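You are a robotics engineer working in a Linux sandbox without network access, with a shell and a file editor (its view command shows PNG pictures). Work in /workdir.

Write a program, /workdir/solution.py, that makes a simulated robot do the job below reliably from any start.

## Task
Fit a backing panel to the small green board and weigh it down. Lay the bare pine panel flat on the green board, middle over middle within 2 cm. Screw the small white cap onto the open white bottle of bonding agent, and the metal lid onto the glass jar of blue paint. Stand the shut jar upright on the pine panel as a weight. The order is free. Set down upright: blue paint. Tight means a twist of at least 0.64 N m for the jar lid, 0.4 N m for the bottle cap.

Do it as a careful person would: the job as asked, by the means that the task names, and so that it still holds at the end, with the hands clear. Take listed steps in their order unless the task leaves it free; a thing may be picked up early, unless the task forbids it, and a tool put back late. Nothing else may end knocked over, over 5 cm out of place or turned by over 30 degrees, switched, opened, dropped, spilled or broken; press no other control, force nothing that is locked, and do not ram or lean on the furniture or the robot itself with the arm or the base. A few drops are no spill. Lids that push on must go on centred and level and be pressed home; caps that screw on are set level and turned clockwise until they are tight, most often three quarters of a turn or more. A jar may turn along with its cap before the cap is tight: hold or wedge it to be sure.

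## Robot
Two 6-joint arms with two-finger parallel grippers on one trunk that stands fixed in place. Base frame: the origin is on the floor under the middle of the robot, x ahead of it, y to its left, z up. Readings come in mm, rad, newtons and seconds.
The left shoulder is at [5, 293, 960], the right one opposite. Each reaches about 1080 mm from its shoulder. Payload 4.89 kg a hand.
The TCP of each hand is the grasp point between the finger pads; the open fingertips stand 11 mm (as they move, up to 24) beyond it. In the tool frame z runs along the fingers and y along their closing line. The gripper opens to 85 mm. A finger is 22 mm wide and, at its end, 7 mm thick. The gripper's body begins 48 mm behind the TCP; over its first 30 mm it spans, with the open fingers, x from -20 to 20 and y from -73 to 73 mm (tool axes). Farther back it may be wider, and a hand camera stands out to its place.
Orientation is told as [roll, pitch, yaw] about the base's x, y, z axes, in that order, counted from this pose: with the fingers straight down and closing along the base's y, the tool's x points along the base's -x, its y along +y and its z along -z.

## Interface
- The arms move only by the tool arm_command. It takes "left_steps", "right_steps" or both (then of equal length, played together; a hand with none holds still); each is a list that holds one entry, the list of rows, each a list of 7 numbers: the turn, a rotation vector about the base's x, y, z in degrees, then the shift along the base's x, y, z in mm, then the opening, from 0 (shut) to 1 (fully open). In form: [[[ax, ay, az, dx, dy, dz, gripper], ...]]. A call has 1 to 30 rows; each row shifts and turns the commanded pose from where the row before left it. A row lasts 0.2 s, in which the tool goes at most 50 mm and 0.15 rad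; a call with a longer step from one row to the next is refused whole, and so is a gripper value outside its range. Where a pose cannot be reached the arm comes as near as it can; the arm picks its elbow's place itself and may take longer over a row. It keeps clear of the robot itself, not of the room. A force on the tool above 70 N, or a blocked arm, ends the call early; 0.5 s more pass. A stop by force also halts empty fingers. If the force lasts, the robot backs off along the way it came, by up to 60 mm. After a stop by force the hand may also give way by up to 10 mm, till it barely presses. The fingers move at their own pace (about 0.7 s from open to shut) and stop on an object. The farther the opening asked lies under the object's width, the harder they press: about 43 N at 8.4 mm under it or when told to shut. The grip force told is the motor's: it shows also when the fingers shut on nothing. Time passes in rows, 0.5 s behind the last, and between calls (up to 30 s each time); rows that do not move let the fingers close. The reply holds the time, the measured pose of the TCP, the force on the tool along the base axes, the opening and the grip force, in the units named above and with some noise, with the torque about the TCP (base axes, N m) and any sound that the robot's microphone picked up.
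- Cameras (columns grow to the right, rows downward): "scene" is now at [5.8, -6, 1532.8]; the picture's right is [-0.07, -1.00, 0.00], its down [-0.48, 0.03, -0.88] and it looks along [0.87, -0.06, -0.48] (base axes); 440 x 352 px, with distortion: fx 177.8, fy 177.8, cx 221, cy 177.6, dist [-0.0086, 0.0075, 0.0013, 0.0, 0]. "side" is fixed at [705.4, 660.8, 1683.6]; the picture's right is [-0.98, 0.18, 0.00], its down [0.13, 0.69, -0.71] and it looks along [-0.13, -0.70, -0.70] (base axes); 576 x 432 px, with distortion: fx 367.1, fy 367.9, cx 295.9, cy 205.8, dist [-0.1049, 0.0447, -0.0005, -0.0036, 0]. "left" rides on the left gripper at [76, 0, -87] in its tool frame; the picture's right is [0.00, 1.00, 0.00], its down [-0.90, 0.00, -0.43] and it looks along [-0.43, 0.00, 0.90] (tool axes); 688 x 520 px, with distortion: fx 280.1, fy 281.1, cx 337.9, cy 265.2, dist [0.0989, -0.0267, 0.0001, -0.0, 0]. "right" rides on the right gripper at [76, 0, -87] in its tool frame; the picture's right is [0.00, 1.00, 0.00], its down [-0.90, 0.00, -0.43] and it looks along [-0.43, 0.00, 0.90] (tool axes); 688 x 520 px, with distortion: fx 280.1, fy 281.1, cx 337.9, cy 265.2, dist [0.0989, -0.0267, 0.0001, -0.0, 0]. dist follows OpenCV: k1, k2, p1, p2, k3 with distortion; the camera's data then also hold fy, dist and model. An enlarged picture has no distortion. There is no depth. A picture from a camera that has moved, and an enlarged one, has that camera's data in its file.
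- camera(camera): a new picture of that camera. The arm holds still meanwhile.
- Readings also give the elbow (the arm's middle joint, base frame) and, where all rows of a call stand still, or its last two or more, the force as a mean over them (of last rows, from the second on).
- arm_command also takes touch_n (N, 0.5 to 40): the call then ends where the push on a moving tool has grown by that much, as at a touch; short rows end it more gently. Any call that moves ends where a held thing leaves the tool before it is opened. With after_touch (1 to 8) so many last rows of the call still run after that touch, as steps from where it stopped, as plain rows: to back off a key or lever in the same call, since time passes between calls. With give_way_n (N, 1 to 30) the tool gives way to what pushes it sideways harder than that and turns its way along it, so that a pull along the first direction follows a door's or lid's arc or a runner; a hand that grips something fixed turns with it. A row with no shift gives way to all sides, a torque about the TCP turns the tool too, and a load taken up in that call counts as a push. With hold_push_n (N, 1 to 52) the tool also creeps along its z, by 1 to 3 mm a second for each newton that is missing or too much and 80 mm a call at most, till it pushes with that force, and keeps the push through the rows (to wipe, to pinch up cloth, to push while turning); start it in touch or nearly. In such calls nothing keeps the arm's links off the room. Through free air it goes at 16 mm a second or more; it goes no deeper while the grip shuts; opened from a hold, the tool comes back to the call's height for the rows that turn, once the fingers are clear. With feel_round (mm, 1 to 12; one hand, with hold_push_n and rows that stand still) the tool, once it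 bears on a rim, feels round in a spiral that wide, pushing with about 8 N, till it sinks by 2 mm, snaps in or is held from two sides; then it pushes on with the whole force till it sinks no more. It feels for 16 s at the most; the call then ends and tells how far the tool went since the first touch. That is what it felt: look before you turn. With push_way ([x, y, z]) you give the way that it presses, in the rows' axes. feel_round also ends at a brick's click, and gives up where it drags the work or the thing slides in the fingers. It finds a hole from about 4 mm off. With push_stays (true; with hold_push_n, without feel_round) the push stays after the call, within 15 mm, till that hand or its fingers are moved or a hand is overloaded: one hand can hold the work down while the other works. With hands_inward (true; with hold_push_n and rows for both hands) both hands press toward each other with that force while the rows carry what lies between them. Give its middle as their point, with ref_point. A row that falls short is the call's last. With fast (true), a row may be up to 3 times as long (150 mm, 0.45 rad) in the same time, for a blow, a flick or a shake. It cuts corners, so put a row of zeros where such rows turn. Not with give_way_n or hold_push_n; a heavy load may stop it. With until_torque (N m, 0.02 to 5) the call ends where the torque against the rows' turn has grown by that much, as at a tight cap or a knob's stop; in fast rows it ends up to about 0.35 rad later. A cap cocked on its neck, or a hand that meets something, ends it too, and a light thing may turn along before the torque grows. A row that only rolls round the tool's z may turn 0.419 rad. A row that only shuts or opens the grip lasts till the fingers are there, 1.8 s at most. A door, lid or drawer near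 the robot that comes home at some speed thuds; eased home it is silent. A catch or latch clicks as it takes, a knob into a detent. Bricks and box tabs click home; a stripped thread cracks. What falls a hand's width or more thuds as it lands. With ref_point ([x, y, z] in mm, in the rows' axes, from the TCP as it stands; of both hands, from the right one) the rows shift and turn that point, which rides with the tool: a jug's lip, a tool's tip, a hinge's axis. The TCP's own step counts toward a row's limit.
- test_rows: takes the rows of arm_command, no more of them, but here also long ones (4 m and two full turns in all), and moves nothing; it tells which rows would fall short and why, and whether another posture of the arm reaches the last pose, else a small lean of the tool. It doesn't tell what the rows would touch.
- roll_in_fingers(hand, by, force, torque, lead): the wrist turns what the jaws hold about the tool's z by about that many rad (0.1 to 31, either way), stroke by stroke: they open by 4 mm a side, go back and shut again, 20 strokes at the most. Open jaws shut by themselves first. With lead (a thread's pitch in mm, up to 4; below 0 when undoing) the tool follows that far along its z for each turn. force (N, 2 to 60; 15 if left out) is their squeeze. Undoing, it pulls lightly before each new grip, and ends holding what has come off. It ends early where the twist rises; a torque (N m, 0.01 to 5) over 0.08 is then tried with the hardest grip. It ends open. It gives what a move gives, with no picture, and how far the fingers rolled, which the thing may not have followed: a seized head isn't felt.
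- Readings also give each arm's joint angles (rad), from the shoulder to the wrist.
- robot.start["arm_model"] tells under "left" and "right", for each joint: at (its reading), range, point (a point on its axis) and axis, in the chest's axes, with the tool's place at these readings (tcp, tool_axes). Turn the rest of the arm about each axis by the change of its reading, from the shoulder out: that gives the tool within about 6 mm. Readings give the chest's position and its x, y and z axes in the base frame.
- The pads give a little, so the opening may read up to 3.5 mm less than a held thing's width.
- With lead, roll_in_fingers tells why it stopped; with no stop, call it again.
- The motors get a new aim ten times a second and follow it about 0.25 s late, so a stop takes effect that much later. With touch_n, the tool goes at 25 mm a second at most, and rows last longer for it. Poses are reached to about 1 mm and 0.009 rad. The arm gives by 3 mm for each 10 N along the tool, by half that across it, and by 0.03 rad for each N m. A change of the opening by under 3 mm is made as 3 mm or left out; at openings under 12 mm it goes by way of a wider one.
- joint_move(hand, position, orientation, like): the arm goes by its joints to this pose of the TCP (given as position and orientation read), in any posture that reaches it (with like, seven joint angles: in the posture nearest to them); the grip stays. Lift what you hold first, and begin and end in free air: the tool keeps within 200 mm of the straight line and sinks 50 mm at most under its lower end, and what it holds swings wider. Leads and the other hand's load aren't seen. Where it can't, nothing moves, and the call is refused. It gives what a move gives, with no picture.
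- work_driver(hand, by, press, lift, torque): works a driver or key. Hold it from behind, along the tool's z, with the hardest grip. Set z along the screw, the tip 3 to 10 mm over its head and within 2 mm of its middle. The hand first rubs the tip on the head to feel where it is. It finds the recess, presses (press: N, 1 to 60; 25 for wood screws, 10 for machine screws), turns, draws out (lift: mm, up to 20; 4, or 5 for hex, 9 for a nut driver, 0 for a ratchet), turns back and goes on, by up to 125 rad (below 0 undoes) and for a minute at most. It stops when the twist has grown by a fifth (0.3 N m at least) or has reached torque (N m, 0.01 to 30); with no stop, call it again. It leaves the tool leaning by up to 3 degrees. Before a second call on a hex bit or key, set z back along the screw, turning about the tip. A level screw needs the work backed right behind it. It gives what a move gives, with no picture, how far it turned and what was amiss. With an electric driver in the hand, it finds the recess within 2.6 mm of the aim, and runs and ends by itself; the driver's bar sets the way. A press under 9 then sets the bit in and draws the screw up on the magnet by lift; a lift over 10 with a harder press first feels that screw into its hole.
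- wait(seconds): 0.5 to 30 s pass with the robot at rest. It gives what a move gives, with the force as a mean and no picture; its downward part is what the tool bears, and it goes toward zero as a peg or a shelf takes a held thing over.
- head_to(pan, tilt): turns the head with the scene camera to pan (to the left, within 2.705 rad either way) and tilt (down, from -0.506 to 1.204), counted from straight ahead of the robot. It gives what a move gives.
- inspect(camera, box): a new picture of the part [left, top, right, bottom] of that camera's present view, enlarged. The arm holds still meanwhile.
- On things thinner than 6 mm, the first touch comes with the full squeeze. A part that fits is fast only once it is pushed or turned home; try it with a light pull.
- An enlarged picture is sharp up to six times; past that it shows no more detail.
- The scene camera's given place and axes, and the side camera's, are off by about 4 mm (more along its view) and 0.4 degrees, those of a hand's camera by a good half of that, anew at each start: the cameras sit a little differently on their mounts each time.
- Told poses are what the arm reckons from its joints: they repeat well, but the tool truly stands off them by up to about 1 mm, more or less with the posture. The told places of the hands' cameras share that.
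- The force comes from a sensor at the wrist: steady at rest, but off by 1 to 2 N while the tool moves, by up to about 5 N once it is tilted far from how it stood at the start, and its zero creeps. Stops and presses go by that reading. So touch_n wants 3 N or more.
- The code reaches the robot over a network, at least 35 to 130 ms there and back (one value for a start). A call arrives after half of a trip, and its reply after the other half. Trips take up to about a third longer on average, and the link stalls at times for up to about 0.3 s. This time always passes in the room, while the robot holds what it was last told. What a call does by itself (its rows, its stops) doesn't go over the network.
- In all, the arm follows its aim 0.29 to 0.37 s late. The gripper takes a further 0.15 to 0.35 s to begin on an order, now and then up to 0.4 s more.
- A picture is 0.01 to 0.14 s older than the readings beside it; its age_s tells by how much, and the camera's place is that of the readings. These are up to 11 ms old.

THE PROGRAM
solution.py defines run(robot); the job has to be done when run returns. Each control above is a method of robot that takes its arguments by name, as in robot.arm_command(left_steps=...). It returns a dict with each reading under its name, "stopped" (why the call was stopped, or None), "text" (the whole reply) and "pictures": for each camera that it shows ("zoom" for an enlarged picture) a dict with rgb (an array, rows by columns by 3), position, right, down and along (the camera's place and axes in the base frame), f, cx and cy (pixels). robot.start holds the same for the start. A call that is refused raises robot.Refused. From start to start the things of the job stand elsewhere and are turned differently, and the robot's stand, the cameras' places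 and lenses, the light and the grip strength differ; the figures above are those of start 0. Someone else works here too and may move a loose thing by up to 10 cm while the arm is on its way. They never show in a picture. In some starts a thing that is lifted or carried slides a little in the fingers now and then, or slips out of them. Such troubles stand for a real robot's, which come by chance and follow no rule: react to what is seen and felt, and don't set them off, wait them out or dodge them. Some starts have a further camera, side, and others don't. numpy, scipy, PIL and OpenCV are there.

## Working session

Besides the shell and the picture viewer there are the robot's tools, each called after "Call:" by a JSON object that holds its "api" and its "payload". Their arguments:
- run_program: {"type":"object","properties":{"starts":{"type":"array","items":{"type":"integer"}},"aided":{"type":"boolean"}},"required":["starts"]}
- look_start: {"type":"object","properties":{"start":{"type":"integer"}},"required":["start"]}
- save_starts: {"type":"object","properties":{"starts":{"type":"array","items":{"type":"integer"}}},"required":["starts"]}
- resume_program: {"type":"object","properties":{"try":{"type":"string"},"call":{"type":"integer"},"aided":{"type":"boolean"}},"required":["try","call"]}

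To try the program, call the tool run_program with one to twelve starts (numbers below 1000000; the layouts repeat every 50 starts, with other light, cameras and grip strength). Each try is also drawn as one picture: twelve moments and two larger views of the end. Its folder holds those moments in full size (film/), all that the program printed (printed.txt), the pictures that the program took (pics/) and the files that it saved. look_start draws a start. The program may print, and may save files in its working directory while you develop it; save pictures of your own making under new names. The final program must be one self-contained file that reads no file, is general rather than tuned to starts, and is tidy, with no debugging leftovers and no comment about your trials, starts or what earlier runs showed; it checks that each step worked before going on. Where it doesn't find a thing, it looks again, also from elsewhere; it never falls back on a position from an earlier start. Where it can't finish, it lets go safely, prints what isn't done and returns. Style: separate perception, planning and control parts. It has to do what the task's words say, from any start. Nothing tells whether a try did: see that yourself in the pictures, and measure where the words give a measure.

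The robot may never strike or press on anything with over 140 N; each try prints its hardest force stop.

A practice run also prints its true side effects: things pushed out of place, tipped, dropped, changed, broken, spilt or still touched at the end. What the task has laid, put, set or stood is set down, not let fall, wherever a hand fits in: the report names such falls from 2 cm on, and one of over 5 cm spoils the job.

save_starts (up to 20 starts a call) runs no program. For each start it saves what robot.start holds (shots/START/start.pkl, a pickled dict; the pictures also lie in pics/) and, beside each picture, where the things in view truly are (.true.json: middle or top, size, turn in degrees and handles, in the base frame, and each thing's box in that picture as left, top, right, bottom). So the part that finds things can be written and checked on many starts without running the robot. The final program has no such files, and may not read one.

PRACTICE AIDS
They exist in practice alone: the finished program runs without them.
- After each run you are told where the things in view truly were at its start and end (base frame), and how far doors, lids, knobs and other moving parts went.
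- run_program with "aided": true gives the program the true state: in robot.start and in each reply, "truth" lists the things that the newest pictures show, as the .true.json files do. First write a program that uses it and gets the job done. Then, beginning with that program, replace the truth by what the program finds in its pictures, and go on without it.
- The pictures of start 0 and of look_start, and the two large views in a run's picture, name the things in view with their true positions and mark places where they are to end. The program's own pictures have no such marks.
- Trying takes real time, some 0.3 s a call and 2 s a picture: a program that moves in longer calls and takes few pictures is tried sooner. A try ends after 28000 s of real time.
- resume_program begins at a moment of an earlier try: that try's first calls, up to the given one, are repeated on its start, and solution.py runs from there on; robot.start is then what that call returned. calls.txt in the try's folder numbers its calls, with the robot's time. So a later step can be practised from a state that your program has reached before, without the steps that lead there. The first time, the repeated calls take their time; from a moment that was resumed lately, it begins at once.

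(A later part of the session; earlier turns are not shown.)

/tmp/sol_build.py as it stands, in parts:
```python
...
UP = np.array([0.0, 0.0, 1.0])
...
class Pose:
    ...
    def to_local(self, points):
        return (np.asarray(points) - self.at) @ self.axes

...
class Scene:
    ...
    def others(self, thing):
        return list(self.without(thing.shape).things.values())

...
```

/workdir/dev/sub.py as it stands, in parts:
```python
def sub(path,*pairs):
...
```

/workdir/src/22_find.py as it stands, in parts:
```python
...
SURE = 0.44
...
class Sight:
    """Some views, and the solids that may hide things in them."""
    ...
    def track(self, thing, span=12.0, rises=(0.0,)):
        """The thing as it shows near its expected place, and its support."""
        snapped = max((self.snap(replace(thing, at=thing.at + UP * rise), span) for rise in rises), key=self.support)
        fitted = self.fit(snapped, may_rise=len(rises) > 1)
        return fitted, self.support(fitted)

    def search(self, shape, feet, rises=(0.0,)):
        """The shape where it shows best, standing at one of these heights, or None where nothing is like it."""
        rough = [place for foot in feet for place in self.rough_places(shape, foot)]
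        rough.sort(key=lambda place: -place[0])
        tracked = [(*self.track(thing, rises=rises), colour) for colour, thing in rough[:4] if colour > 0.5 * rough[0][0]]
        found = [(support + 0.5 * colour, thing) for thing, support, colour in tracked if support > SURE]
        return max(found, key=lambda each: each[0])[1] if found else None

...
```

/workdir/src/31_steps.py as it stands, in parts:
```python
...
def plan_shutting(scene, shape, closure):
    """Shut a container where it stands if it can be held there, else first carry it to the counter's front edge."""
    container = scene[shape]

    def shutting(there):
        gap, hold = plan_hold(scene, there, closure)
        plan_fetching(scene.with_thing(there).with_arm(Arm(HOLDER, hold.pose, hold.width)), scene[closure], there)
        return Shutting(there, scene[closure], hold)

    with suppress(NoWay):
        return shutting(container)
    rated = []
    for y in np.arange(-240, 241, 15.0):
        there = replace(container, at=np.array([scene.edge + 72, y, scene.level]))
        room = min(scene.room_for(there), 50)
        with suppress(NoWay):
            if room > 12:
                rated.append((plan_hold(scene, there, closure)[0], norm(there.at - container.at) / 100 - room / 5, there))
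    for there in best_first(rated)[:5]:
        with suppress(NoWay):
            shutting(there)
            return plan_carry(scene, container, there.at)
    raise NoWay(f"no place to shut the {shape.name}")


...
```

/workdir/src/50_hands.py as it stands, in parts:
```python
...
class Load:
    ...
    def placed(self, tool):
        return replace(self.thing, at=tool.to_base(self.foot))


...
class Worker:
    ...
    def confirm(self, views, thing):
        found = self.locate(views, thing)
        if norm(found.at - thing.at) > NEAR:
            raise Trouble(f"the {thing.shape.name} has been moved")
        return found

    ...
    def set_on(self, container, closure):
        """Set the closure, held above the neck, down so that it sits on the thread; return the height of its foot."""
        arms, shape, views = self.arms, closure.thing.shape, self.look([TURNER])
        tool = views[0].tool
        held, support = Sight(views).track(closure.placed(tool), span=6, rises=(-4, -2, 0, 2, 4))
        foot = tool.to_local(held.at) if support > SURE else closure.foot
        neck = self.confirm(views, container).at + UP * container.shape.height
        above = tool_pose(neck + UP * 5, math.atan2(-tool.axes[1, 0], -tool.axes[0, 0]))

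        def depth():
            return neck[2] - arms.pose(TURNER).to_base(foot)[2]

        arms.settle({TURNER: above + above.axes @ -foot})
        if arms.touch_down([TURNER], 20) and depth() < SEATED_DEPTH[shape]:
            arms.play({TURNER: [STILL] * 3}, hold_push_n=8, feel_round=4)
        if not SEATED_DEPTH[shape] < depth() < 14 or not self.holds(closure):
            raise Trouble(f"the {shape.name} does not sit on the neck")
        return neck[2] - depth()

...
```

```bash
cd /workdir; awk '/STEP carry paint jar \[607.11/{p=1} p{print} /SURVEY #164/{exit}' runs/017_start105/log.txt | cut -c1-200; echo; awk '/STEP carry paint jar.*94[78]/{p=1} p{print} p&&/SURVEY/{exit}' runs/017_start114/log.txt | cut -c1-200
```

```text
STEP carry paint jar [607.11  30.84 910.92] -> [618.24 299.82 948.2 ] left lean 0
   #142 t305 l18 [607.2, 30.4, 1085.7] F[-0.4, 0.4, 0.8] M0.01 op85.1 g0.1 q-0.36   
  track paint jar moved [-0.55 -0.56  0.  ] support 0.74 err [0.56 0.27 0.92]
  track paint jar moved [-2.44  4.28  0.  ] support 0.74 err [0.56 0.28 0.92]
   #144 t306 l2 [606.2, 30.8, 1084.8] F[-0.5, 0.5, 0.2] M0.0 op85.1 g0.0 q-0.37   
   #145 t310 l15 [606.5, 30.6, 1015.0] F[-0.5, -0.2, 0.6] M0.01 op85.1 g0.0 q-0.37 {'touch_n': 8}  
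   #146 t312 l1 [606.4, 30.5, 1015.2] F[0.0, -0.3, 0.5] M0.01 op73.9 g28.4 q-0.37   
   #147 t317 l24 [618.2, 300.7, 1064.0] F[-0.5, 0.2, -4.8] M0.0 op73.9 g28.6 q-0.82   
      truth:  paint jar [606.0, 30.0, 962.0] -> [618.0, 300.0, 1010.0] tilt 1
      truth: jar lid [606.0, 30.0, 1009.0] -> [618.0, 300.0, 1058.0] tilt 1
  track pine panel moved [ 0.26 -0.05  0.  ] support 0.81 err [ 1.5  -0.23  0.2 ] dyaw 0.2
   #149 t319 l2 [618.1, 299.4, 1063.1] F[-0.4, 0.1, -4.9] M-0.01 op73.9 g28.1 q-0.81   
   #150 t322 l16 [617.8, 299.5, 1053.6] F[-0.4, 0.5, -4.3] M0.02 op73.9 g28.5 q-0.81 {'touch_n': 4} stopped in row 11 (left hand): the force on the tool changed by as much as was asked; the commanded 
   #151 t323 l2 [618.1, 299.8, 1053.5] F[-0.2, 1.2, 3.7] M0.0 op73.9 g28.6 q-0.82   
   #152 t325 l1 [619.0, 300.7, 1054.4] F[1.8, 1.6, 1.7] M0.0 op78.3 g1.6 q-0.82   
   #153 t326 l1 [619.2, 301.0, 1054.0] F[0.9, 1.8, 2.0] M0.0 op85.1 g0.0 q-0.82   
   #154 t328 l8 [617.6, 299.5, 1119.7] F[0.0, 0.4, 0.5] M-0.01 op85.1 g0.1 q-0.81   
   #155 t331 l10 [400.0, 429.8, 1229.6] F[0.1, 0.6, 0.1] M0.0 op85.1 g0.0 q-0.43   
   #156 t333 l6 [600.0, 339.7, 1230.3] F[-1.2, 0.9, 0.1] M-0.01 op85.1 g0.1 q-0.11 r6 [600.0, -339.9, 1230.0] F[-0.5, -0.1, -0.7] M0.0 op84.7 g0.1 q-0.11   
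   #159 t335 l6 [619.8, 135.0, 1229.1] F[-0.2, 1.1, 0.7] M-0.02 op85.1 g0.0 q0.28 r6 [620.0, -134.9, 1229.9] F[-0.2, -0.1, -0.9] M0.01 op84.7 g0.1 q0.27   
   #162 t339 l13 [720.5, 230.4, 1150.7] F[-0.5, 0.5, 0.4] M0.01 op85.1 g0.0 q-1.32 r13 [719.4, -230.2, 1149.4] F[-0.1, 0.5, 0.6] M0.0 op84.7 g0.0 q-1.31   
SURVEY #164 t339 level 910.9 cpu 4.6  

STEP carry paint jar [605.5   89.05 910.76] -> [652.58 350.03 947.45] left lean 0
   #120 t255 l15 [605.8, 89.2, 1085.0] F[0.7, 1.1, -0.3] M0.0 op85.3 g0.1 q-0.45   
  track paint jar moved [0.34 0.36 0.  ] support 0.71 err [0.84 0.4  0.76]
  track paint jar moved [-3.12  6.34  0.  ] support 0.71 err [0.88 0.34 0.76]
   #122 t256 l2 [605.8, 89.5, 1085.3] F[0.8, 0.8, -0.2] M0.01 op85.3 g0.0 q-0.45   
   #123 t260 l16 [605.8, 89.9, 1014.8] F[0.9, 0.4, 0.0] M0.01 op85.3 g0.1 q-0.45 {'touch_n': 8}  
   #124 t262 l1 [605.9, 89.9, 1015.1] F[0.8, -0.2, 0.2] M0.02 op74.1 g34.7 q-0.45   
   #125 t268 l24 [652.5, 350.9, 1063.6] F[0.6, 0.7, -5.7] M0.0 op74.1 g34.6 q-0.89   
      truth:  paint jar [605.0, 89.0, 961.0] -> [652.0, 350.0, 1010.0] tilt 0
      truth: jar lid [605.0, 89.0, 1009.0] -> [652.0, 350.0, 1057.0] tilt 0
  track pine panel moved [-0.05  0.05  0.  ] support 0.84 err [ 1.53  0.08 -0.55] dyaw -0.4
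   #127 t269 l2 [652.6, 351.1, 1061.7] F[0.2, 0.7, -5.7] M0.0 op74.1 g35.1 q-0.89   
   #128 t272 l16 [652.8, 350.4, 1053.1] F[1.3, 0.1, -5.2] M0.01 op74.1 g34.6 q-0.89 {'touch_n': 4} stopped in row 10 (left hand): the force on the tool changed by as much as was asked; the commanded p
   #129 t273 l2 [652.9, 350.4, 1053.1] F[0.4, 0.2, 2.8] M0.02 op74.1 g34.8 q-0.89   
   #130 t275 l1 [652.6, 350.2, 1053.4] F[-0.8, -0.8, -0.3] M0.02 op78.8 g1.2 q-0.89   
   #131 t276 l1 [652.4, 350.1, 1053.3] F[0.0, 0.4, -1.1] M-0.01 op85.3 g0.6 q-0.89   
   #132 t278 l8 [651.9, 350.2, 1119.3] F[1.0, 0.2, -0.5] M-0.02 op84.8 g0.1 q-0.89   
   #133 t281 l10 [400.1, 430.8, 1229.8] F[1.5, -0.1, -1.0] M0.0 op84.8 g0.1 q-0.44   
   #134 t283 l6 [600.5, 339.1, 1229.9] F[-0.3, 0.2, 0.8] M0.02 op84.8 g0.1 q-0.11 r6 [599.6, -339.4, 1230.0] F[0.6, -0.3, 0.2] M0.0 op83.2 g0.0 q-0.11   
   #137 t285 l6 [620.3, 135.5, 1229.9] F[0.6, 0.6, 0.5] M0.0 op84.8 g0.1 q0.28 r6 [620.4, -135.3, 1229.9] F[0.3, -0.5, -0.2] M0.01 op83.2 g0.1 q0.28   
   #140 t289 l13 [719.7, 230.6, 1149.0] F[0.3, 0.5, -0.3] M0.0 op84.8 g0.0 q-1.31 r13 [720.1, -230.5, 1150.3] F[-0.2, 0.1, -1.1] M-0.01 op83.2 g0.3 q-1.31   
SURVEY #142 t289 level 910.8 cpu 5.0  
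```

Call:
{"api": "run_program", "payload": {"starts": [115,116,117,118,119,150,151,152,153,154,155,156], "aided": true}}

```text
start 115: the program ran to its end; ended at 511 s after 236 calls; force stops 0; side effects: none; picture: runs/018_start115/film.png
truly, at the start (base frame, mm): pine sample board middle [670.0, -250.0, 994.0], turned 180.0 degrees; green sample board middle [650.0, 300.0, 919.0], turned -180.0 degrees; spare bonding agent bottle middle [700.0, -141.0, 976.0], turned -108.0 degrees; blue paint jar middle [822.0, -2.0, 961.0], turned 92.0 degrees
truly, at the end (base frame, mm): pine sample board middle [650.0, 300.0, 938.0], turned 180.0 degrees; green sample board middle [650.0, 300.0, 919.0], turned -180.0 degrees; spare bonding agent bottle middle [688.0, -120.0, 976.0], turned -107.0 degrees; blue paint jar middle [656.0, 292.0, 999.0], turned 85.0 degrees; jar lid middle [656.0, 292.0, 1047.0], turned -87.0 degrees; sponge middle [658.0, 420.0, 926.0]; wax polish tin lid middle [670.0, -250.0, 983.0], turned 180.0 degrees; wax polish tin middle [670.0, -250.0, 945.0], turned 180.0 degrees
truly, parts that move: desk fan vanes turns from 0 (shut) to 180 (open) degrees: 0 at the start, 0 to 0 on the way, 0 at the end; desk fan speed dial turns from 0 (shut) to 120 (open) degrees: 0 at the start, 0 to 0 on the way, 0 at the end; cleaner spray bottle trigger turns from 0 (shut) to 20 (open) degrees: -0 at the start, -0 to -0 on the way, -0 at the end; top right counter drawer slides from 0 (shut) to 475 (open) mm: 0 at the start, 0 to 0 on the way, 0 at the end; second right counter drawer slides from 0 (shut) to 475 (open) mm: 0 at the start, 0 to 0 on the way, 0 at the end; left counter cupboard door turns from 0 (shut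) to 94 (open) degrees: 0 at the start, 0 to 0 on the way, 0 at the end
The job is done.
END t 511.2 cpu 58

start 116: the program ran to its end; ended at 505 s after 237 calls; force stops 0; side effects: none; picture: runs/018_start116/film.png
truly, at the start (base frame, mm): pine sample board middle [670.0, -300.0, 994.0], turned 180.0 degrees; green sample board middle [650.0, 250.0, 919.0], turned 180.0 degrees; spare bonding agent bottle middle [801.0, 26.0, 976.0], turned -61.0 degrees; blue paint jar middle [958.0, 14.0, 961.0], turned -58.0 degrees; jar lid middle [630.0, 100.0, 917.0], turned 180.0 degrees; wax polish tin middle [670.0, -300.0, 945.0], turned 180.0 degrees; bottle cap middle [650.0, -100.0, 918.0], turned 180.0 degrees; sponge middle [658.0, 370.0, 926.0]
truly, at the end (base frame, mm): pine sample board middle [651.0, 248.0, 938.0], turned -180.0 degrees; green sample board middle [650.0, 250.0, 919.0], turned 180.0 degrees; spare bonding agent bottle middle [800.0, 26.0, 976.0], turned -65.0 degrees; blue paint jar middle [653.0, 248.0, 999.0], turned -60.0 degrees; jar lid middle [653.0, 248.0, 1047.0], turned -81.0 degrees; wax polish tin lid middle [670.0, -300.0, 983.0], turned 180.0 degrees; sponge middle [658.0, 370.0, 926.0]; wax polish tin middle [670.0, -300.0, 945.0], turned 180.0 degrees
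truly, parts that move: desk fan vanes turns from 0 (shut) to 180 (open) degrees: 0 at the start, 0 to 0 on the way, 0 at the end; desk fan speed dial turns from 0 (shut) to 120 (open) degrees: 0 at the start, 0 to 0 on the way, 0 at the end; cleaner spray bottle trigger turns from 0 (shut) to 20 (open) degrees: -0 at the start, -0 to -0 on the way, -0 at the end; top right counter drawer slides from 0 (shut) to 475 (open) mm: 0 at the start, 0 to 0 on the way, 0 at the end; second right counter drawer slides from 0 (shut) to 475 (open) mm: 0 at the start, 0 to 0 on the way, 0 at the end; left counter cupboard door turns from 0 (shut) to 94 (open) degrees: 0 at the start, 0 to 0 on the way, 0 at the end
The job is done.
END t 504.6 cpu 59

start 117: the program ran to its end; ended at 619 s after 287 calls; force stops 0; side effects: none; picture: runs/018_start117/film.png
truly, at the start (base frame, mm): pine sample board middle [670.0, -250.0, 994.0], turned 180.0 degrees; green sample board middle [650.0, 300.0, 919.0], turned 180.0 degrees; spare bonding agent bottle middle [640.0, -148.0, 976.0], turned 79.0 degrees; blue paint jar middle [840.0, -125.0, 961.0], turned 3.0 degrees; wax polish tin middle [670.0, -250.0, 945.0], turned 180.0 degrees
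truly, at the end (base frame, mm): pine sample board middle [651.0, 300.0, 938.0], turned 180.0 degrees; green sample board middle [650.0, 300.0, 919.0], turned 180.0 degrees; spare bonding agent bottle middle [640.0, -149.0, 976.0], turned 84.0 degrees; blue paint jar middle [651.0, 301.0, 999.0], turned -5.0 degrees; jar lid middle [651.0, 301.0, 1047.0], turned -90.0 degrees; sponge middle [658.0, 420.0, 926.0]; wax polish tin lid middle [670.0, -250.0, 983.0], turned 180.0 degrees; bottle cap middle [640.0, -149.0, 1040.0], turned 105.0 degrees; wax polish tin middle [670.0, -250.0, 945.0], turned 180.0 degrees
truly, parts that move: desk fan vanes turns from 0 (shut) to 180 (open) degrees: 0 at the start, 0 to 0 on the way, 0 at the end; desk fan speed dial turns from 0 (shut) to 120 (open) degrees: 0 at the start, 0 to 0 on the way, 0 at the end; cleaner spray bottle trigger turns from 0 (shut) to 20 (open) degrees: -0 at the start, -0 to -0 on the way, -0 at the end; top right counter drawer slides from 0 (shut) to 475 (open) mm: 0 at the start, 0 to 0 on the way, 0 at the end; second right counter drawer slides from 0 (shut) to 475 (open) mm: 0 at the start, 0 to 0 on the way, 0 at the end; left counter cupboard door turns from 0 (shut) to 94 (open) degrees: 0 at the start, 0 to 0 on the way, 0 at the end
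The job is done.
END t 619.1 cpu 64

start 118: the program ran to its end; ended at 520 s after 234 calls; force stops 0; side effects: none; picture: runs/018_start118/film.png
truly, at the start (base frame, mm): pine sample board middle [670.0, -300.0, 994.0], turned 180.0 degrees; green sample board middle [650.0, 250.0, 919.0], turned 180.0 degrees; spare bonding agent bottle middle [935.0, -42.0, 976.0], turned 0.0 degrees; blue paint jar middle [804.0, -189.0, 961.0], turned 99.0 degrees; jar lid middle [630.0, 100.0, 917.0], turned 180.0 degrees; bottle cap middle [650.0, -100.0, 918.0], turned 180.0 degrees; sponge middle [658.0, 370.0, 926.0]; wax polish tin middle [670.0, -300.0, 945.0], turned 180.0 degrees
truly, at the end (base frame, mm): pine sample board middle [651.0, 250.0, 938.0], turned 180.0 degrees; green sample board middle [650.0, 250.0, 919.0], turned 180.0 degrees; spare bonding agent bottle middle [937.0, -43.0, 976.0], turned -5.0 degrees; blue paint jar middle [651.0, 250.0, 999.0], turned 99.0 degrees; jar lid middle [651.0, 250.0, 1047.0], turned -81.0 degrees; wax polish tin lid middle [670.0, -300.0, 983.0], turned 180.0 degrees; sponge middle [658.0, 370.0, 926.0]; wax polish tin middle [670.0, -300.0, 945.0], turned 180.0 degrees
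truly, parts that move: desk fan vanes turns from 0 (shut) to 180 (open) degrees: 0 at the start, 0 to 0 on the way, 0 at the end; desk fan speed dial turns from 0 (shut) to 120 (open) degrees: 0 at the start, 0 to 0 on the way, 0 at the end; cleaner spray bottle trigger turns from 0 (shut) to 20 (open) degrees: -0 at the start, -0 to -0 on the way, -0 at the end; top right counter drawer slides from 0 (shut) to 475 (open) mm: 0 at the start, 0 to 0 on the way, 0 at the end; second right counter drawer slides from 0 (shut) to 475 (open) mm: 0 at the start, 0 to 0 on the way, 0 at the end; left counter cupboard door turns from 0 (shut) to 94 (open) degrees: 0 at the start, 0 to 0 on the way, 0 at the end
The job is done.
END t 520.4 cpu 57

start 119: the program ran to its end; ended at 540 s after 239 calls; force stops 0; side effects: none; picture: runs/018_start119/film.png
truly, at the start (base frame, mm): pine sample board middle [670.0, -250.0, 994.0], turned 180.0 degrees; green sample board middle [650.0, 300.0, 919.0], turned -180.0 degrees; spare bonding agent bottle middle [725.0, -101.0, 976.0], turned -67.0 degrees; blue paint jar middle [922.0, -29.0, 961.0], turned -96.0 degrees; jar lid middle [630.0, 150.0, 917.0], turned -180.0 degrees; bottle cap middle [650.0, -50.0, 918.0], turned -180.0 degrees
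truly, at the end (base frame, mm): pine sample board middle [651.0, 301.0, 938.0], turned 180.0 degrees; green sample board middle [650.0, 300.0, 919.0], turned -180.0 degrees; spare bonding agent bottle middle [726.0, -100.0, 976.0], turned -65.0 degrees; blue paint jar middle [652.0, 302.0, 999.0], turned -96.0 degrees; jar lid middle [652.0, 302.0, 1047.0], turned -79.0 degrees; sponge middle [658.0, 420.0, 926.0]; wax polish tin lid middle [670.0, -250.0, 983.0], turned 180.0 degrees; wax polish tin middle [670.0, -250.0, 945.0], turned 180.0 degrees
truly, parts that move: desk fan vanes turns from 0 (shut) to 180 (open) degrees: 0 at the start, 0 to 0 on the way, 0 at the end; desk fan speed dial turns from 0 (shut) to 120 (open) degrees: 0 at the start, 0 to 0 on the way, 0 at the end; cleaner spray bottle trigger turns from 0 (shut) to 20 (open) degrees: -0 at the start, -0 to -0 on the way, -0 at the end; top right counter drawer slides from 0 (shut) to 475 (open) mm: 0 at the start, 0 to 0 on the way, 0 at the end; second right counter drawer slides from 0 (shut) to 475 (open) mm: 0 at the start, 0 to 0 on the way, 0 at the end; left counter cupboard door turns from 0 (shut) to 94 (open) degrees: 0 at the start, 0 to 0 on the way, 0 at the end
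The job is done.
END t 539.9 cpu 57

start 150: the program ran to its end; ended at 524 s after 243 calls; force stops 0; side effects: none; picture: runs/018_start150/film.png
truly, at the start (base frame, mm): pine sample board middle [670.0, -250.0, 994.0], turned 180.0 degrees; green sample board middle [666.0, 279.0, 919.0], turned -21.0 degrees; spare bonding agent bottle middle [761.0, -49.0, 976.0], turned -41.0 degrees; blue paint jar middle [862.0, 124.0, 961.0], turned 179.0 degrees; jar lid middle [630.0, 150.0, 917.0], turned -180.0 degrees
truly, at the end (base frame, mm): pine sample board middle [666.0, 281.0, 938.0], turned 159.0 degrees; green sample board middle [666.0, 279.0, 919.0], turned -21.0 degrees; spare bonding agent bottle middle [761.0, -50.0, 976.0], turned -36.0 degrees; blue paint jar middle [667.0, 281.0, 999.0], turned 176.0 degrees; jar lid middle [667.0, 281.0, 1047.0], turned -132.0 degrees; sponge middle [658.0, 420.0, 926.0]; wax polish tin lid middle [670.0, -250.0, 983.0], turned 180.0 degrees; wax polish tin middle [670.0, -250.0, 945.0], turned 180.0 degrees
truly, parts that move: desk fan vanes turns from 0 (shut) to 180 (open) degrees: 0 at the start, 0 to 0 on the way, 0 at the end; desk fan speed dial turns from 0 (shut) to 120 (open) degrees: 0 at the start, 0 to 0 on the way, 0 at the end; cleaner spray bottle trigger turns from 0 (shut) to 20 (open) degrees: -0 at the start, -0 to -0 on the way, -0 at the end; top right counter drawer slides from 0 (shut) to 475 (open) mm: 0 at the start, 0 to 0 on the way, 0 at the end; second right counter drawer slides from 0 (shut) to 475 (open) mm: 0 at the start, 0 to 0 on the way, 0 at the end; left counter cupboard door turns from 0 (shut) to 94 (open) degrees: 0 at the start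, 0 to 0 on the way, 0 at the end
The job is done.
END t 523.8 cpu 58

start 151: the program ran to its end; ended at 596 s after 272 calls; force stops 0; side effects: none; picture: runs/018_start151/film.png
truly, at the start (base frame, mm): pine sample board middle [670.0, -200.0, 994.0], turned 180.0 degrees; green sample board middle [685.0, 314.0, 919.0], turned 175.0 degrees; spare bonding agent bottle middle [813.0, -233.0, 976.0], turned -32.0 degrees; blue paint jar middle [799.0, 75.0, 961.0], turned -32.0 degrees; jar lid middle [630.0, 200.0, 917.0], turned 180.0 degrees; wax polish tin middle [670.0, -200.0, 945.0], turned 180.0 degrees; bottle cap middle [650.0, 0.0, 918.0], turned 180.0 degrees
truly, at the end (base frame, mm): pine sample board middle [631.0, 332.0, 938.0], turned 172.0 degrees; green sample board middle [630.0, 332.0, 919.0], turned 172.0 degrees; spare bonding agent bottle middle [814.0, -233.0, 976.0], turned -34.0 degrees; blue paint jar middle [632.0, 332.0, 999.0], turned -35.0 degrees; jar lid middle [632.0, 332.0, 1047.0], turned -83.0 degrees; sponge middle [658.0, 470.0, 926.0]; wax polish tin lid middle [670.0, -200.0, 983.0], turned 180.0 degrees
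truly, parts that move: desk fan vanes turns from 0 (shut) to 180 (open) degrees: 0 at the start, 0 to 0 on the way, 0 at the end; desk fan speed dial turns from 0 (shut) to 120 (open) degrees: 0 at the start, 0 to 0 on the way, 0 at the end; top right counter drawer slides from 0 (shut) to 475 (open) mm: 0 at the start, 0 to 0 on the way, 0 at the end; cleaner spray bottle trigger turns from 0 (shut) to 20 (open) degrees: -0 at the start, -0 to -0 on the way, -0 at the end; second right counter drawer slides from 0 (shut) to 475 (open) mm: 0 at the start, 0 to 0 on the way, 0 at the end; left counter cupboard door turns from 0 (shut) to 94 (open) degrees: 0 at the start, 0 to 0 on the way, 0 at the end
Trouble: stopped in row 10 (left hand): the held thing left the tool; the commanded pose is now the measured one
The job is done.
END t 595.7 cpu 61

start 152: the program ran to its end; ended at 501 s after 229 calls; force stops 0; side effects: none; picture: runs/018_start152/film.png
truly, at the start (base frame, mm): pine sample board middle [670.0, -200.0, 994.0], turned 180.0 degrees; green sample board middle [629.0, 314.0, 919.0], turned -172.0 degrees; spare bonding agent bottle middle [746.0, 146.0, 976.0], turned 164.0 degrees; blue paint jar middle [879.0, 48.0, 961.0], turned 77.0 degrees; jar lid middle [630.0, 200.0, 917.0], turned 180.0 degrees; bottle cap middle [650.0, 0.0, 918.0], turned 180.0 degrees
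truly, at the end (base frame, mm): pine sample board middle [629.0, 314.0, 938.0], turned -172.0 degrees; green sample board middle [629.0, 314.0, 919.0], turned -172.0 degrees; spare bonding agent bottle middle [747.0, 144.0, 976.0], turned 164.0 degrees; blue paint jar middle [629.0, 315.0, 999.0], turned 75.0 degrees; jar lid middle [629.0, 315.0, 1047.0], turned -88.0 degrees; sponge middle [658.0, 470.0, 926.0]; wax polish tin lid middle [670.0, -200.0, 983.0], turned 180.0 degrees
truly, parts that move: desk fan vanes turns from 0 (shut) to 180 (open) degrees: 0 at the start, 0 to 0 on the way, 0 at the end; desk fan speed dial turns from 0 (shut) to 120 (open) degrees: 0 at the start, 0 to 0 on the way, 0 at the end; top right counter drawer slides from 0 (shut) to 475 (open) mm: 0 at the start, 0 to 0 on the way, 0 at the end; cleaner spray bottle trigger turns from 0 (shut) to 20 (open) degrees: -0 at the start, -0 to -0 on the way, -0 at the end; second right counter drawer slides from 0 (shut) to 475 (open) mm: 0 at the start, 0 to 0 on the way, 0 at the end; left counter cupboard door turns from 0 (shut) to 94 (open) degrees: 0 at the start, 0 to 0 on the way, 0 at the end
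The job is done.
END t 500.7 cpu 56

start 153: the program ran to its end; ended at 565 s after 256 calls; force stops 0; side effects: none; picture: runs/018_start153/film.png
truly, at the start (base frame, mm): pine sample board middle [670.0, -200.0, 994.0], turned 180.0 degrees; green sample board middle [650.0, 350.0, 919.0], turned -180.0 degrees; spare bonding agent bottle middle [771.0, 57.0, 976.0], turned -138.0 degrees; blue paint jar middle [909.0, 39.0, 961.0], turned -34.0 degrees; jar lid middle [630.0, 200.0, 917.0], turned -180.0 degrees
truly, at the end (base frame, mm): pine sample board middle [650.0, 351.0, 938.0], turned 180.0 degrees; green sample board middle [650.0, 350.0, 919.0], turned -180.0 degrees; spare bonding agent bottle middle [763.0, 61.0, 976.0], turned -131.0 degrees; blue paint jar middle [654.0, 356.0, 999.0], turned -34.0 degrees; jar lid middle [654.0, 356.0, 1047.0], turned -80.0 degrees; sponge middle [658.0, 470.0, 926.0]; wax polish tin lid middle [670.0, -200.0, 983.0], turned 180.0 degrees
truly, parts that move: desk fan vanes turns from 0 (shut) to 180 (open) degrees: 0 at the start, 0 to 0 on the way, 0 at the end; desk fan speed dial turns from 0 (shut) to 120 (open) degrees: 0 at the start, 0 to 0 on the way, 0 at the end; top right counter drawer slides from 0 (shut) to 475 (open) mm: 0 at the start, 0 to 0 on the way, 0 at the end; cleaner spray bottle trigger turns from 0 (shut) to 20 (open) degrees: -0 at the start, -0 to -0 on the way, -0 at the end; second right counter drawer slides from 0 (shut) to 475 (open) mm: 0 at the start, 0 to 0 on the way, 0 at the end; left counter cupboard door turns from 0 (shut) to 94 (open) degrees: 0 at the start, 0 to 0 on the way, 0 at the end
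The job is done.
END t 564.9 cpu 63

start 154: the program ran to its end; ended at 506 s after 234 calls; force stops 0; side effects: none; picture: runs/018_start154/film.png
truly, at the start (base frame, mm): pine sample board middle [670.0, -200.0, 994.0], turned 180.0 degrees; green sample board middle [650.0, 350.0, 919.0], turned -180.0 degrees; spare bonding agent bottle middle [949.0, 37.0, 976.0], turned 105.0 degrees; blue paint jar middle [637.0, 95.0, 961.0], turned 119.0 degrees; jar lid middle [630.0, 200.0, 917.0], turned -180.0 degrees; sponge middle [658.0, 470.0, 926.0]
truly, at the end (base frame, mm): pine sample board middle [651.0, 351.0, 938.0], turned -180.0 degrees; green sample board middle [650.0, 350.0, 919.0], turned 180.0 degrees; spare bonding agent bottle middle [952.0, 37.0, 976.0], turned 106.0 degrees; blue paint jar middle [650.0, 351.0, 999.0], turned 116.0 degrees; jar lid middle [650.0, 351.0, 1047.0], turned -83.0 degrees; sponge middle [658.0, 470.0, 926.0]; wax polish tin lid middle [670.0, -200.0, 983.0], turned 180.0 degrees
truly, parts that move: desk fan vanes turns from 0 (shut) to 180 (open) degrees: 0 at the start, 0 to 0 on the way, 0 at the end; desk fan speed dial turns from 0 (shut) to 120 (open) degrees: 0 at the start, 0 to 0 on the way, 0 at the end; top right counter drawer slides from 0 (shut) to 475 (open) mm: 0 at the start, 0 to 0 on the way, 0 at the end; cleaner spray bottle trigger turns from 0 (shut) to 20 (open) degrees: -0 at the start, -0 to -0 on the way, -0 at the end; second right counter drawer slides from 0 (shut) to 475 (open) mm: 0 at the start, 0 to 0 on the way, 0 at the end; left counter cupboard door turns from 0 (shut) to 94 (open) degrees: 0 at the start, 0 to 0 on the way, 0 at the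 end
The job is done.
END t 505.6 cpu 55

start 155: the program ran to its end; ended at 524 s after 240 calls; force stops 0; side effects: none; picture: runs/018_start155/film.png
truly, at the start (base frame, mm): pine sample board middle [670.0, -250.0, 994.0], turned 180.0 degrees; green sample board middle [616.0, 299.0, 919.0], turned -6.0 degrees; spare bonding agent bottle middle [862.0, -312.0, 976.0], turned 177.0 degrees; blue paint jar middle [813.0, 129.0, 961.0], turned -51.0 degrees; wax polish tin middle [670.0, -250.0, 945.0], turned 180.0 degrees
truly, at the end (base frame, mm): pine sample board middle [618.0, 300.0, 938.0], turned 174.0 degrees; green sample board middle [616.0, 299.0, 919.0], turned -6.0 degrees; spare bonding agent bottle middle [863.0, -312.0, 976.0], turned 177.0 degrees; blue paint jar middle [618.0, 299.0, 999.0], turned -52.0 degrees; jar lid middle [618.0, 299.0, 1047.0], turned -79.0 degrees; sponge middle [658.0, 421.0, 926.0]; wax polish tin lid middle [670.0, -250.0, 983.0], turned 180.0 degrees; wax polish tin middle [670.0, -250.0, 945.0], turned 180.0 degrees
truly, parts that move: desk fan vanes turns from 0 (shut) to 180 (open) degrees: 0 at the start, 0 to 0 on the way, 0 at the end; desk fan speed dial turns from 0 (shut) to 120 (open) degrees: 0 at the start, 0 to 0 on the way, 0 at the end; cleaner spray bottle trigger turns from 0 (shut) to 20 (open) degrees: -0 at the start, -0 to -0 on the way, -0 at the end; top right counter drawer slides from 0 (shut) to 475 (open) mm: 0 at the start, 0 to 0 on the way, 0 at the end; second right counter drawer slides from 0 (shut) to 475 (open) mm: 0 at the start, 0 to 0 on the way, 0 at the end; left counter cupboard door turns from 0 (shut) to 94 (open) degrees: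 0 at the start, 0 to 0 on the way, 0 at the end
The job is done.
END t 524.4 cpu 56

start 156: the program ran to its end; ended at 520 s after 237 calls; force stops 0; side effects: none; picture: runs/018_start156/film.png
truly, at the start (base frame, mm): pine sample board middle [670.0, -250.0, 994.0], turned 180.0 degrees; green sample board middle [650.0, 300.0, 919.0], turned -180.0 degrees; spare bonding agent bottle middle [880.0, -57.0, 976.0], turned 89.0 degrees; blue paint jar middle [950.0, 63.0, 961.0], turned 36.0 degrees; jar lid middle [630.0, 150.0, 917.0], turned -180.0 degrees
truly, at the end (base frame, mm): pine sample board middle [652.0, 302.0, 938.0], turned -180.0 degrees; green sample board middle [650.0, 300.0, 919.0], turned 180.0 degrees; spare bonding agent bottle middle [883.0, -56.0, 976.0], turned 86.0 degrees; blue paint jar middle [654.0, 301.0, 999.0], turned 25.0 degrees; jar lid middle [654.0, 301.0, 1047.0], turned -86.0 degrees; sponge middle [658.0, 420.0, 926.0]; wax polish tin lid middle [670.0, -250.0, 983.0], turned 180.0 degrees; wax polish tin middle [670.0, -250.0, 945.0], turned 180.0 degrees
truly, parts that move: desk fan vanes turns from 0 (shut) to 180 (open) degrees: 0 at the start, 0 to 0 on the way, 0 at the end; desk fan speed dial turns from 0 (shut) to 120 (open) degrees: 0 at the start, 0 to 0 on the way, 0 at the end; cleaner spray bottle trigger turns from 0 (shut) to 20 (open) degrees: -0 at the start, -0 to -0 on the way, -0 at the end; top right counter drawer slides from 0 (shut) to 475 (open) mm: 0 at the start, 0 to 0 on the way, 0 at the end; second right counter drawer slides from 0 (shut) to 475 (open) mm: 0 at the start, 0 to 0 on the way, 0 at the end; left counter cupboard door turns from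 0 (shut) to 94 (open) degrees: 0 at the start, 0 to 0 on the way, 0 at the end
The job is done.
END t 520.0 cpu 55
```

```bash
cd /workdir; cat > dev/steps.sh <<'E'
#!/bin/bash
# one line of steps per run
for d in "$@"; do echo -n "$(basename $d): "; grep -E '^(STEP|Trouble|SURVEY.*MISS|Not done)|depths|torques' $d/log.txt | awk '/^STEP carry/{printf "%s:%s/%s ", $3=="paint"?"J":"B", $(NF-2), $NF; next} /^STEP lay/{printf "lay "; next} /^STEP shut/{printf "shut "; next} /depths/{printf "(%s>%s ", $2,$4; next} /torques/{gsub(/\]/,""); printf "%s) ", $NF; next} {printf "<<%s>> ", substr($0,1,70)}'; echo " feel=$(grep -c feel_round $d/log.txt)"; done
E
chmod +x dev/steps.sh; dev/steps.sh runs/017* runs/018*
```

```text
017_start102: lay J:left/30 shut (9.0>12.2 0.94) J:left/0 B:left/15 shut (6.9>12.0 0.56) B:right/15  feel=0
017_start105: lay J:left/15 J:left/0 shut (9.9>12.9 0.94) J:left/0 B:right/30 shut (7.0>12.0 0.58) B:right/45  feel=0
017_start109: lay J:left/30 shut (7.3>13.3 0.93) J:left/0 B:right/45 shut (7.1>12.3 0.58) B:left/30  feel=1
017_start114: lay J:left/15 shut (9.6>13.3 0.96) J:left/0 B:left/15 shut (6.5>11.3 0.58) B:right/15  feel=0
018_start115: lay J:right/30 shut (9.9>13.0 0.93) J:left/0 B:left/15 shut (7.1>12.0 0.56) B:left/0  feel=0
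018_start116: lay J:right/45 shut (10.0>13.6 0.9) J:left/0 B:left/30 shut (7.5>12.4 0.58) B:right/15  feel=0
018_start117: J:right/30 shut (8.7>13.6 1.02) B:right/0 shut (6.3>11.1 0.58) B:left/0 B:right/15 lay J:left/0 B:left/15  feel=0
018_start118: lay J:right/15 shut (9.0>12.2 0.97) J:left/0 B:right/45 shut (5.8>10.7 0.56) B:left/30  feel=0
018_start119: lay J:right/30 shut (9.8>13.0 0.95) J:left/0 B:left/15 shut (7.7>12.5 0.57) B:right/0  feel=1
018_start150: lay J:left/30 shut (8.7>14.1 0.97) J:left/0 B:left/15 shut (11.3>16.4 0.56) B:right/15  feel=1
018_start151: lay J:left/15 shut <<Trouble: stopped in row 10 (left hand): the held thing left the tool; >> shut (9.7>12.4 0.94) J:left/0 B:right/30 shut (7.2>12.1 0.57) B:right/15  feel=1
018_start152: lay J:left/30 shut (8.0>13.0 0.93) J:left/0 B:left/15 shut (6.9>12.0 0.58) B:left/15  feel=0
018_start153: lay J:left/30 J:right/0 shut (9.4>12.5 0.95) J:left/0 B:left/15 shut (6.2>10.8 0.59) B:left/15  feel=0
018_start154: lay J:left/0 shut (9.8>13.0 0.94) J:left/0 B:left/45 shut (6.7>11.5 0.59) B:right/30  feel=0
018_start155: lay J:left/15 shut (10.3>14.3 0.91) J:left/0 B:right/30 shut (8.2>12.8 0.57) B:right/30  feel=1
018_start156: lay J:left/30 shut (10.5>13.6 0.91) J:left/0 B:right/30 shut (7.9>12.6 0.56) B:left/30  feel=0
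```

```bash
cd /workdir; awk '/STEP shut paint/{p=1} p{print} p&&/STEP shut paint/{n++} n==2{exit}' runs/018_start151/log.txt | cut -c1-220; echo; awk '/STEP shut bottle/{p=1} p{print} p&&/depths/{exit}' runs/018_start150/log.txt | cut -c1-260
```

```text
STEP shut paint jar
   #74 t153 r27 [526.3, -89.0, 954.5] F[-1.5, -2.6, 0.9] M0.53 op85.2 g0.0 q0.15   
   #75 t158 l21 [609.0, -89.3, 1098.5] F[0.2, 0.2, -0.2] M-0.02 op85.2 g0.0 q0.01   
  track paint jar moved [ 0.08 -0.5   0.  ] support 0.82 err [0.11 0.5  0.43]
  track paint jar moved [-8.92  4.47  0.  ] support 0.82 err [0.08 0.47 0.43]
   #77 t159 r2 [526.2, -89.3, 954.6] F[-1.0, -2.7, 0.9] M0.54 op85.2 g0.1 q0.14   
   #78 t164 r17 [605.7, -89.4, 954.5] F[-1.7, -2.9, 0.7] M0.56 op85.2 g0.1 q0.12 {'touch_n': 8}  
   #79 t165 r1 [605.6, -89.5, 954.5] F[-1.5, -2.9, 0.8] M0.61 op81.2 g29.2 q0.13   
   #80 t169 l11 [630.1, 200.2, 998.5] F[0.2, -0.1, -0.2] M-0.02 op85.2 g0.0 q0.93   
  track jar lid moved [ 0.19 -0.62  0.  ] support 0.74 err [ 0.06 -0.5   0.43]
  track jar lid moved [ 0.06 -0.51  0.  ] support 0.74 err [ 0.06 -0.51  0.43]
   #82 t170 l2 [630.2, 200.2, 998.6] F[0.3, -0.1, 0.1] M-0.01 op85.2 g0.2 q0.93   
   #83 t174 l15 [630.1, 198.4, 928.6] F[-0.1, -0.2, 0.2] M0.0 op85.2 g0.1 q0.93 {'touch_n': 8}  
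   #84 t175 l2 [629.9, 199.3, 928.4] F[0.3, 0.1, 0.1] M-0.02 op85.2 g0.0 q0.94   
   #85 t177 l1 [629.9, 199.3, 928.6] F[0.5, 0.4, 0.1] M-0.01 op73.5 g29.2 q0.94   
   #86 t180 l30 [692.7, 127.6, 948.6] F[3.2, -4.6, 12.4] M-0.01 op24.8 g2.8 q1.03  stopped in row 10 (left hand): the held thing left the tool; the commanded pose is now the measured one 
      truth: jar lid [630.0, 200.0, 918.0] -> [677.0, 142.0, 918.0] tilt 0
   #87 t181 l0 [691.7, 128.8, 948.4] F[0.2, -1.3, 11.8] M-0.02 op0.0 g18.9 q1.03 r0 [605.5, -89.6, 954.5] F[-0.5, -2.9, 0.4] M0.5 op81.2 g28.8 q0.13 {'seconds': 0.5}  
   #88 t183 l1 [691.8, 128.7, 948.6] F[0.4, -0.1, 2.1] M0.0 op0.0 g19.2 q1.03   
   #89 t185 l1 [691.6, 128.6, 947.6] F[0.7, -0.1, 0.1] M0.0 op85.2 g0.1 q1.03   
   #90 t187 l8 [690.8, 129.8, 1012.9] F[0.2, -0.1, -0.7] M-0.02 op85.2 g0.1 q1.03   
   #91 t188 r1 [605.5, -89.6, 954.5] F[-2.1, -2.9, 0.3] M0.57 op85.2 g0.2 q0.13   
   #92 t189 r1 [605.5, -89.6, 954.5] F[-2.1, -2.9, 0.7] M0.55 op85.2 g0.1 q0.13   
   #93 t192 r9 [526.0, -89.0, 954.5] F[-0.8, -2.7, 0.5] M0.54 op85.2 g0.1 q0.16   
Trouble: stopped in row 10 (left hand): the held thing left the tool; the commanded pose is now the measured one
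   #94 t196 l17 [399.6, 429.7, 1229.5] F[0.1, 0.1, 0.4] M-0.02 op85.2 g0.1 q-0.44   
   #95 t202 r27 [399.1, -430.0, 1230.3] F[0.8, -0.1, 0.0] M0.01 op85.2 g0.0 q-0.44   
   #96 t204 l6 [599.5, 339.7, 1230.1] F[0.4, -0.7, 0.3] M0.0 op85.2 g0.0 q-0.11 r6 [600.2, -340.0, 1229.4] F[-0.2, -0.6, 0.5] M0.07 op85.2 g0.1 q-0.11   
   #99 t206 l6 [620.3, 135.0, 1230.2] F[0.3, -0.5, 0.7] M0.01 op85.2 g0.0 q0.28 r6 [620.6, -135.1, 1229.9] F[-0.2, -1.1, 0.4] M0.07 op85.2 g0.0 q0.27   
   #102 t210 l13 [719.5, 230.6, 1149.4] F[0.4, -0.3, 0.1] M-0.01 op85.2 g0.1 q-1.31 r13 [720.1, -230.5, 1150.1] F[0.2, 0.2, 0.0] M0.01 op85.2 g0.1 q-1.31   
SURVEY #104 t210 level 910.4 cpu 4.8  
  bottle [ 812.58 -232.84  910.43] 0.76 err [-0.42  0.16  0.43]
  paint jar [608.9  -88.95 910.43] 0.68 err [0.9  1.05 0.43]
  pine panel [631.08 331.98 928.35] 0.84 err [ 0.08 -0.02 -0.65] dyaw 0.2
  green board [630.   332.   910.43] 0.49 err [0.   0.   0.43] dyaw 0.2
  bottle cap [650.04   0.35 910.43] 0.71 err [0.04 0.35 0.43]
  jar lid [675.5  143.84 910.43] 0.76 err [-0.5   0.84  0.43]
   #105 t219 l13 [400.6, 429.3, 1230.3] F[0.5, 0.1, -0.3] M0.0 op85.2 g0.2 q-0.43 r13 [399.8, -429.0, 1230.4] F[0.4, 0.3, 0.2] M0.0 op85.2 g0.0 q-0.43   
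STEP shut paint jar

STEP shut bottle
   #172 t370 r28 [528.9, -147.9, 955.2] F[0.3, 1.0, 0.1] M-0.17 op83.6 g0.1 q0.04   
   #173 t376 l24 [610.9, -133.5, 1128.8] F[-0.6, 0.6, 0.4] M0.02 op85.2 g0.1 q-0.00   
  track bottle moved [-0.33 -0.73  0.  ] support 0.80 err [-0.97 -0.23  1.06]
  track bottle moved [4.02 1.8  0.  ] support 0.80 err [-0.98 -0.2   1.06]
  track bottle moved [ -3.18 -12.15   0.  ] support 0.12 err [-101.18  117.85    1.06]
  track bottle moved [ -7.78 -12.64   0.  ] support 0.37 err [-99.78  -5.64   1.06]
   #175 t377 r2 [527.7, -148.0, 955.2] F[0.1, 1.0, -0.2] M-0.16 op83.6 g0.0 q0.04   
   #176 t381 r18 [607.9, -135.4, 955.3] F[0.2, 1.1, -0.6] M-0.19 op83.6 g0.1 q0.03 {'touch_n': 8}  
   #177 t382 r2 [606.6, -134.4, 955.2] F[0.4, 1.3, -0.7] M-0.22 op83.6 g0.1 q0.03   
   #178 t385 r1 [606.4, -134.4, 955.5] F[1.6, 1.4, 3.0] M-0.16 op55.2 g40.3 q0.03   
   #179 t389 l15 [649.7, -48.6, 1007.5] F[-0.1, -0.2, 0.3] M0.02 op58.4 g0.1 q1.02   
  track bottle cap moved [-0.12 -1.12  0.  ] support 0.89 err [-0.22 -0.34  1.06]
  track bottle cap moved [ 1.81 -1.32  0.  ] support 0.89 err [-0.19 -0.32  1.06]
   #181 t390 l2 [649.7, -50.4, 1007.5] F[-0.4, -0.1, 0.1] M0.01 op58.4 g0.0 q1.02   
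   #182 t394 l15 [649.6, -50.4, 938.5] F[-0.8, -0.2, 0.1] M0.02 op58.4 g0.1 q1.01 {'touch_n': 8}  
   #183 t396 l1 [649.4, -50.3, 938.2] F[-0.3, -0.4, 0.0] M0.01 op29.6 g40.6 q1.01   
   #184 t400 l19 [610.0, -134.6, 1099.6] F[-0.3, 0.1, -0.3] M0.01 op29.6 g40.3 q1.14   
      truth: bottle cap [650.0, -50.0, 918.0] -> [610.0, -134.0, 1079.0] tilt 0
  track bottle cap moved [-0.07  0.28 -0.9 ] support 0.59 err [ 0.37 -0.39  0.37]
  track bottle moved [0.37 0.55 0.  ] support 0.75 err [-0.61  0.35  1.06]
  track bottle moved [-12.3   -4.88   0.  ] support 0.56 err [-101.3   -84.88    1.06]
  track bottle moved [ 9.86 -7.55  0.  ] support 0.20 err [25.86 29.45  1.06]
  track bottle moved [-11.17   9.91   0.  ] support 0.20 err [-100.17 -130.09    1.06]
  track bottle moved [-12.78 -15.62   0.  ] support 0.07 err [-101.78  366.38    1.06]
   #186 t402 l4 [609.6, -133.5, 1077.3] F[-0.4, -0.2, 0.1] M0.0 op29.2 g40.7 q1.13   
      truth: bottle cap [610.0, -134.0, 1079.0] -> [610.0, -133.0, 1061.0] tilt 0
   #187 t406 l16 [609.5, -133.6, 1060.8] F[-1.0, -0.3, 0.1] M-0.01 op29.2 g41.1 q1.13 {'touch_n': 4} stopped in row 15 (left hand): the force on the tool changed by as much as was asked; the commanded pose now lies on the row's line, as far along as t 
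      truth: bottle cap [610.0, -133.0, 1061.0] -> [610.0, -133.0, 1045.0] tilt 0
   #188 t407 l1 [609.8, -133.6, 1060.7] F[-0.3, -0.3, -0.1] M0.0 op29.2 g20.6 q1.13   
   #189 t413 l21 [610.3, -133.8, 1058.1] F[-0.7, 0.2, 5.8] M0.03 op29.2 g20.1 q-2.71 {'hold_push_n': 6, 'until_torque': 0.12}  
   #190 t414 l1 [610.4, -133.7, 1058.2] F[-0.5, 0.0, -0.1] M0.01 op41.6 g0.1 q-2.71   
   #191 t419 l18 [610.2, -133.7, 1054.9] F[-0.5, 0.0, 0.0] M-0.01 op41.6 g0.0 q2.75   
   #192 t420 l1 [610.2, -133.6, 1055.0] F[-0.4, 0.0, 0.1] M-0.01 op29.6 g18.8 q2.75   
   #193 t426 l30 [609.7, -133.4, 1052.5] F[0.1, -0.2, 0.0] M-0.12 op29.2 g17.6 q-0.82 {'hold_push_n': 6, 'until_torque': 0.12} stopped in row 22 (left hand): the torque grew by the amount asked; the commanded pose is now the measured one 
  depths 11.3 -> 16.4
```

```bash
cd /workdir; cat dev/sub.py; python - <<'E'
import sys; sys.path.insert(0,'dev')
from sub import sub
sub('src/50_hands.py',
 ('''        held, support = Sight(views).track(closure.placed(tool), span=6, rises=(-4, -2, 0, 2, 4))
        foot = tool.to_local(held.at) if support > SURE else closure.foot
        neck = self.confirm(views, container).at + UP * container.shape.height
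''','''        foot = tool.to_local(Sight(views).refine(closure.placed(tool), rises=(-4, -2, 0, 2, 4)).at)
        neck = Sight(views, self.planned.others(container)).refine(container).at + UP * container.shape.height
'''))
sub('src/22_find.py',
 ('''    def search(self, shape, feet, rises=(0.0,)):''','''    def refine(self, thing, rises=(0.0,)):
        """A thing that is held, and so can only be a little off, as it shows; unchanged if it does not show well."""
        found, support = self.track(thing, 6.0, rises)
        return found if support > SURE else thing

    def search(self, shape, feet, rises=(0.0,)):'''))
sub('src/31_steps.py',('scene.edge + 72, y','scene.edge + 69, y'))
E
grep -n "SURVEY\|STEP" runs/018_start154/log.txt; grep -n "^   #6[0-9] \|^   #7[0-1] " runs/018_start154/log.txt | cut -c1-150
```

```text
def sub(path,*pairs):
    path='/workdir/src/'+path if not path.startswith('/') else path
    s=open(path).read()
    for a,b in pairs:
        if isinstance(a,tuple):
            i=s.index(a[0]); j=s.index(a[1],i) if a[1] else len(s); s=s[:i]+b+s[j:]
        else:
            assert a in s,(path,a); s=s.replace(a,b)
    open(path,'w').write(s)
4:SURVEY #9 t8 level 910.7 cpu 3.6  
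12:STEP lay [20. 20.]
41:SURVEY #43 t79 level 910.7 cpu 5.0  
49:STEP carry paint jar [638.    95.56 910.67] -> [610.5   90.   910.67] left lean 0
69:SURVEY #66 t126 level 910.7 cpu 4.4  
77:STEP shut paint jar
128:SURVEY #113 t234 level 910.7 cpu 4.6  
135:STEP carry paint jar [608.61  90.25 910.67] -> [650.87 350.52 948.12] left lean 0
156:SURVEY #137 t281 level 910.7 cpu 5.1  
163:STEP carry bottle [949.76  37.56 910.67] -> [607.5   90.   910.67] left lean 45
184:SURVEY #161 t334 level 910.7 cpu 5.4  
191:STEP shut bottle
247:SURVEY #208 t443 level 910.7 cpu 4.5  
253:STEP carry bottle [606.82  91.27 910.67] -> [950.9   37.07 910.67] right lean 30
278:SURVEY #233 t498 level 910.7 cpu 4.2  
67:   #61 t123 l6 [620.0, 135.4, 1229.2] F[-0.5, 1.1, 1.3] M-0.05 op85.1 g0.0 q0.27 r6 [620.5, -135.1, 1229.4] F[-0.9, -0.2, 1.0] M0.02 op85.1 g0.1 q0
68:   #64 t126 l13 [719.7, 230.3, 1150.6] F[0.1, 1.2, 0.1] M0.0 op85.1 g0.1 q-1.32 r13 [720.7, -229.8, 1149.7] F[0.5, -0.3, 0.1] M0.0 op85.1 g0.1 q-1.
76:   #67 t134 l13 [400.1, 429.3, 1230.1] F[-0.3, 0.5, -0.3] M-0.02 op85.1 g0.2 q-0.43 r13 [399.1, -430.0, 1230.7] F[0.8, 0.6, 0.1] M0.03 op85.1 g0.0 
78:   #68 t141 r26 [528.9, 74.6, 954.8] F[-3.0, -1.6, 1.3] M0.17 op85.1 g0.2 q0.15   
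79:   #69 t145 l15 [609.9, 89.0, 1098.0] F[-0.1, 0.5, 0.6] M0.0 op85.1 g0.0 q0.01   
82:   #71 t146 r2 [528.6, 76.9, 954.6] F[-3.4, -2.0, 1.2] M0.2 op85.1 g0.0 q0.16   Traceback (most recent call last):
  File "<stdin>", line 3, in <module>
  File "/workdir/dev/sub.py", line 3, in sub
    s=open(path).read()
      ~~~~^^^^^^
FileNotFoundError: [Errno 2] No such file or directory: '/workdir/src/src/50_hands.py'
```

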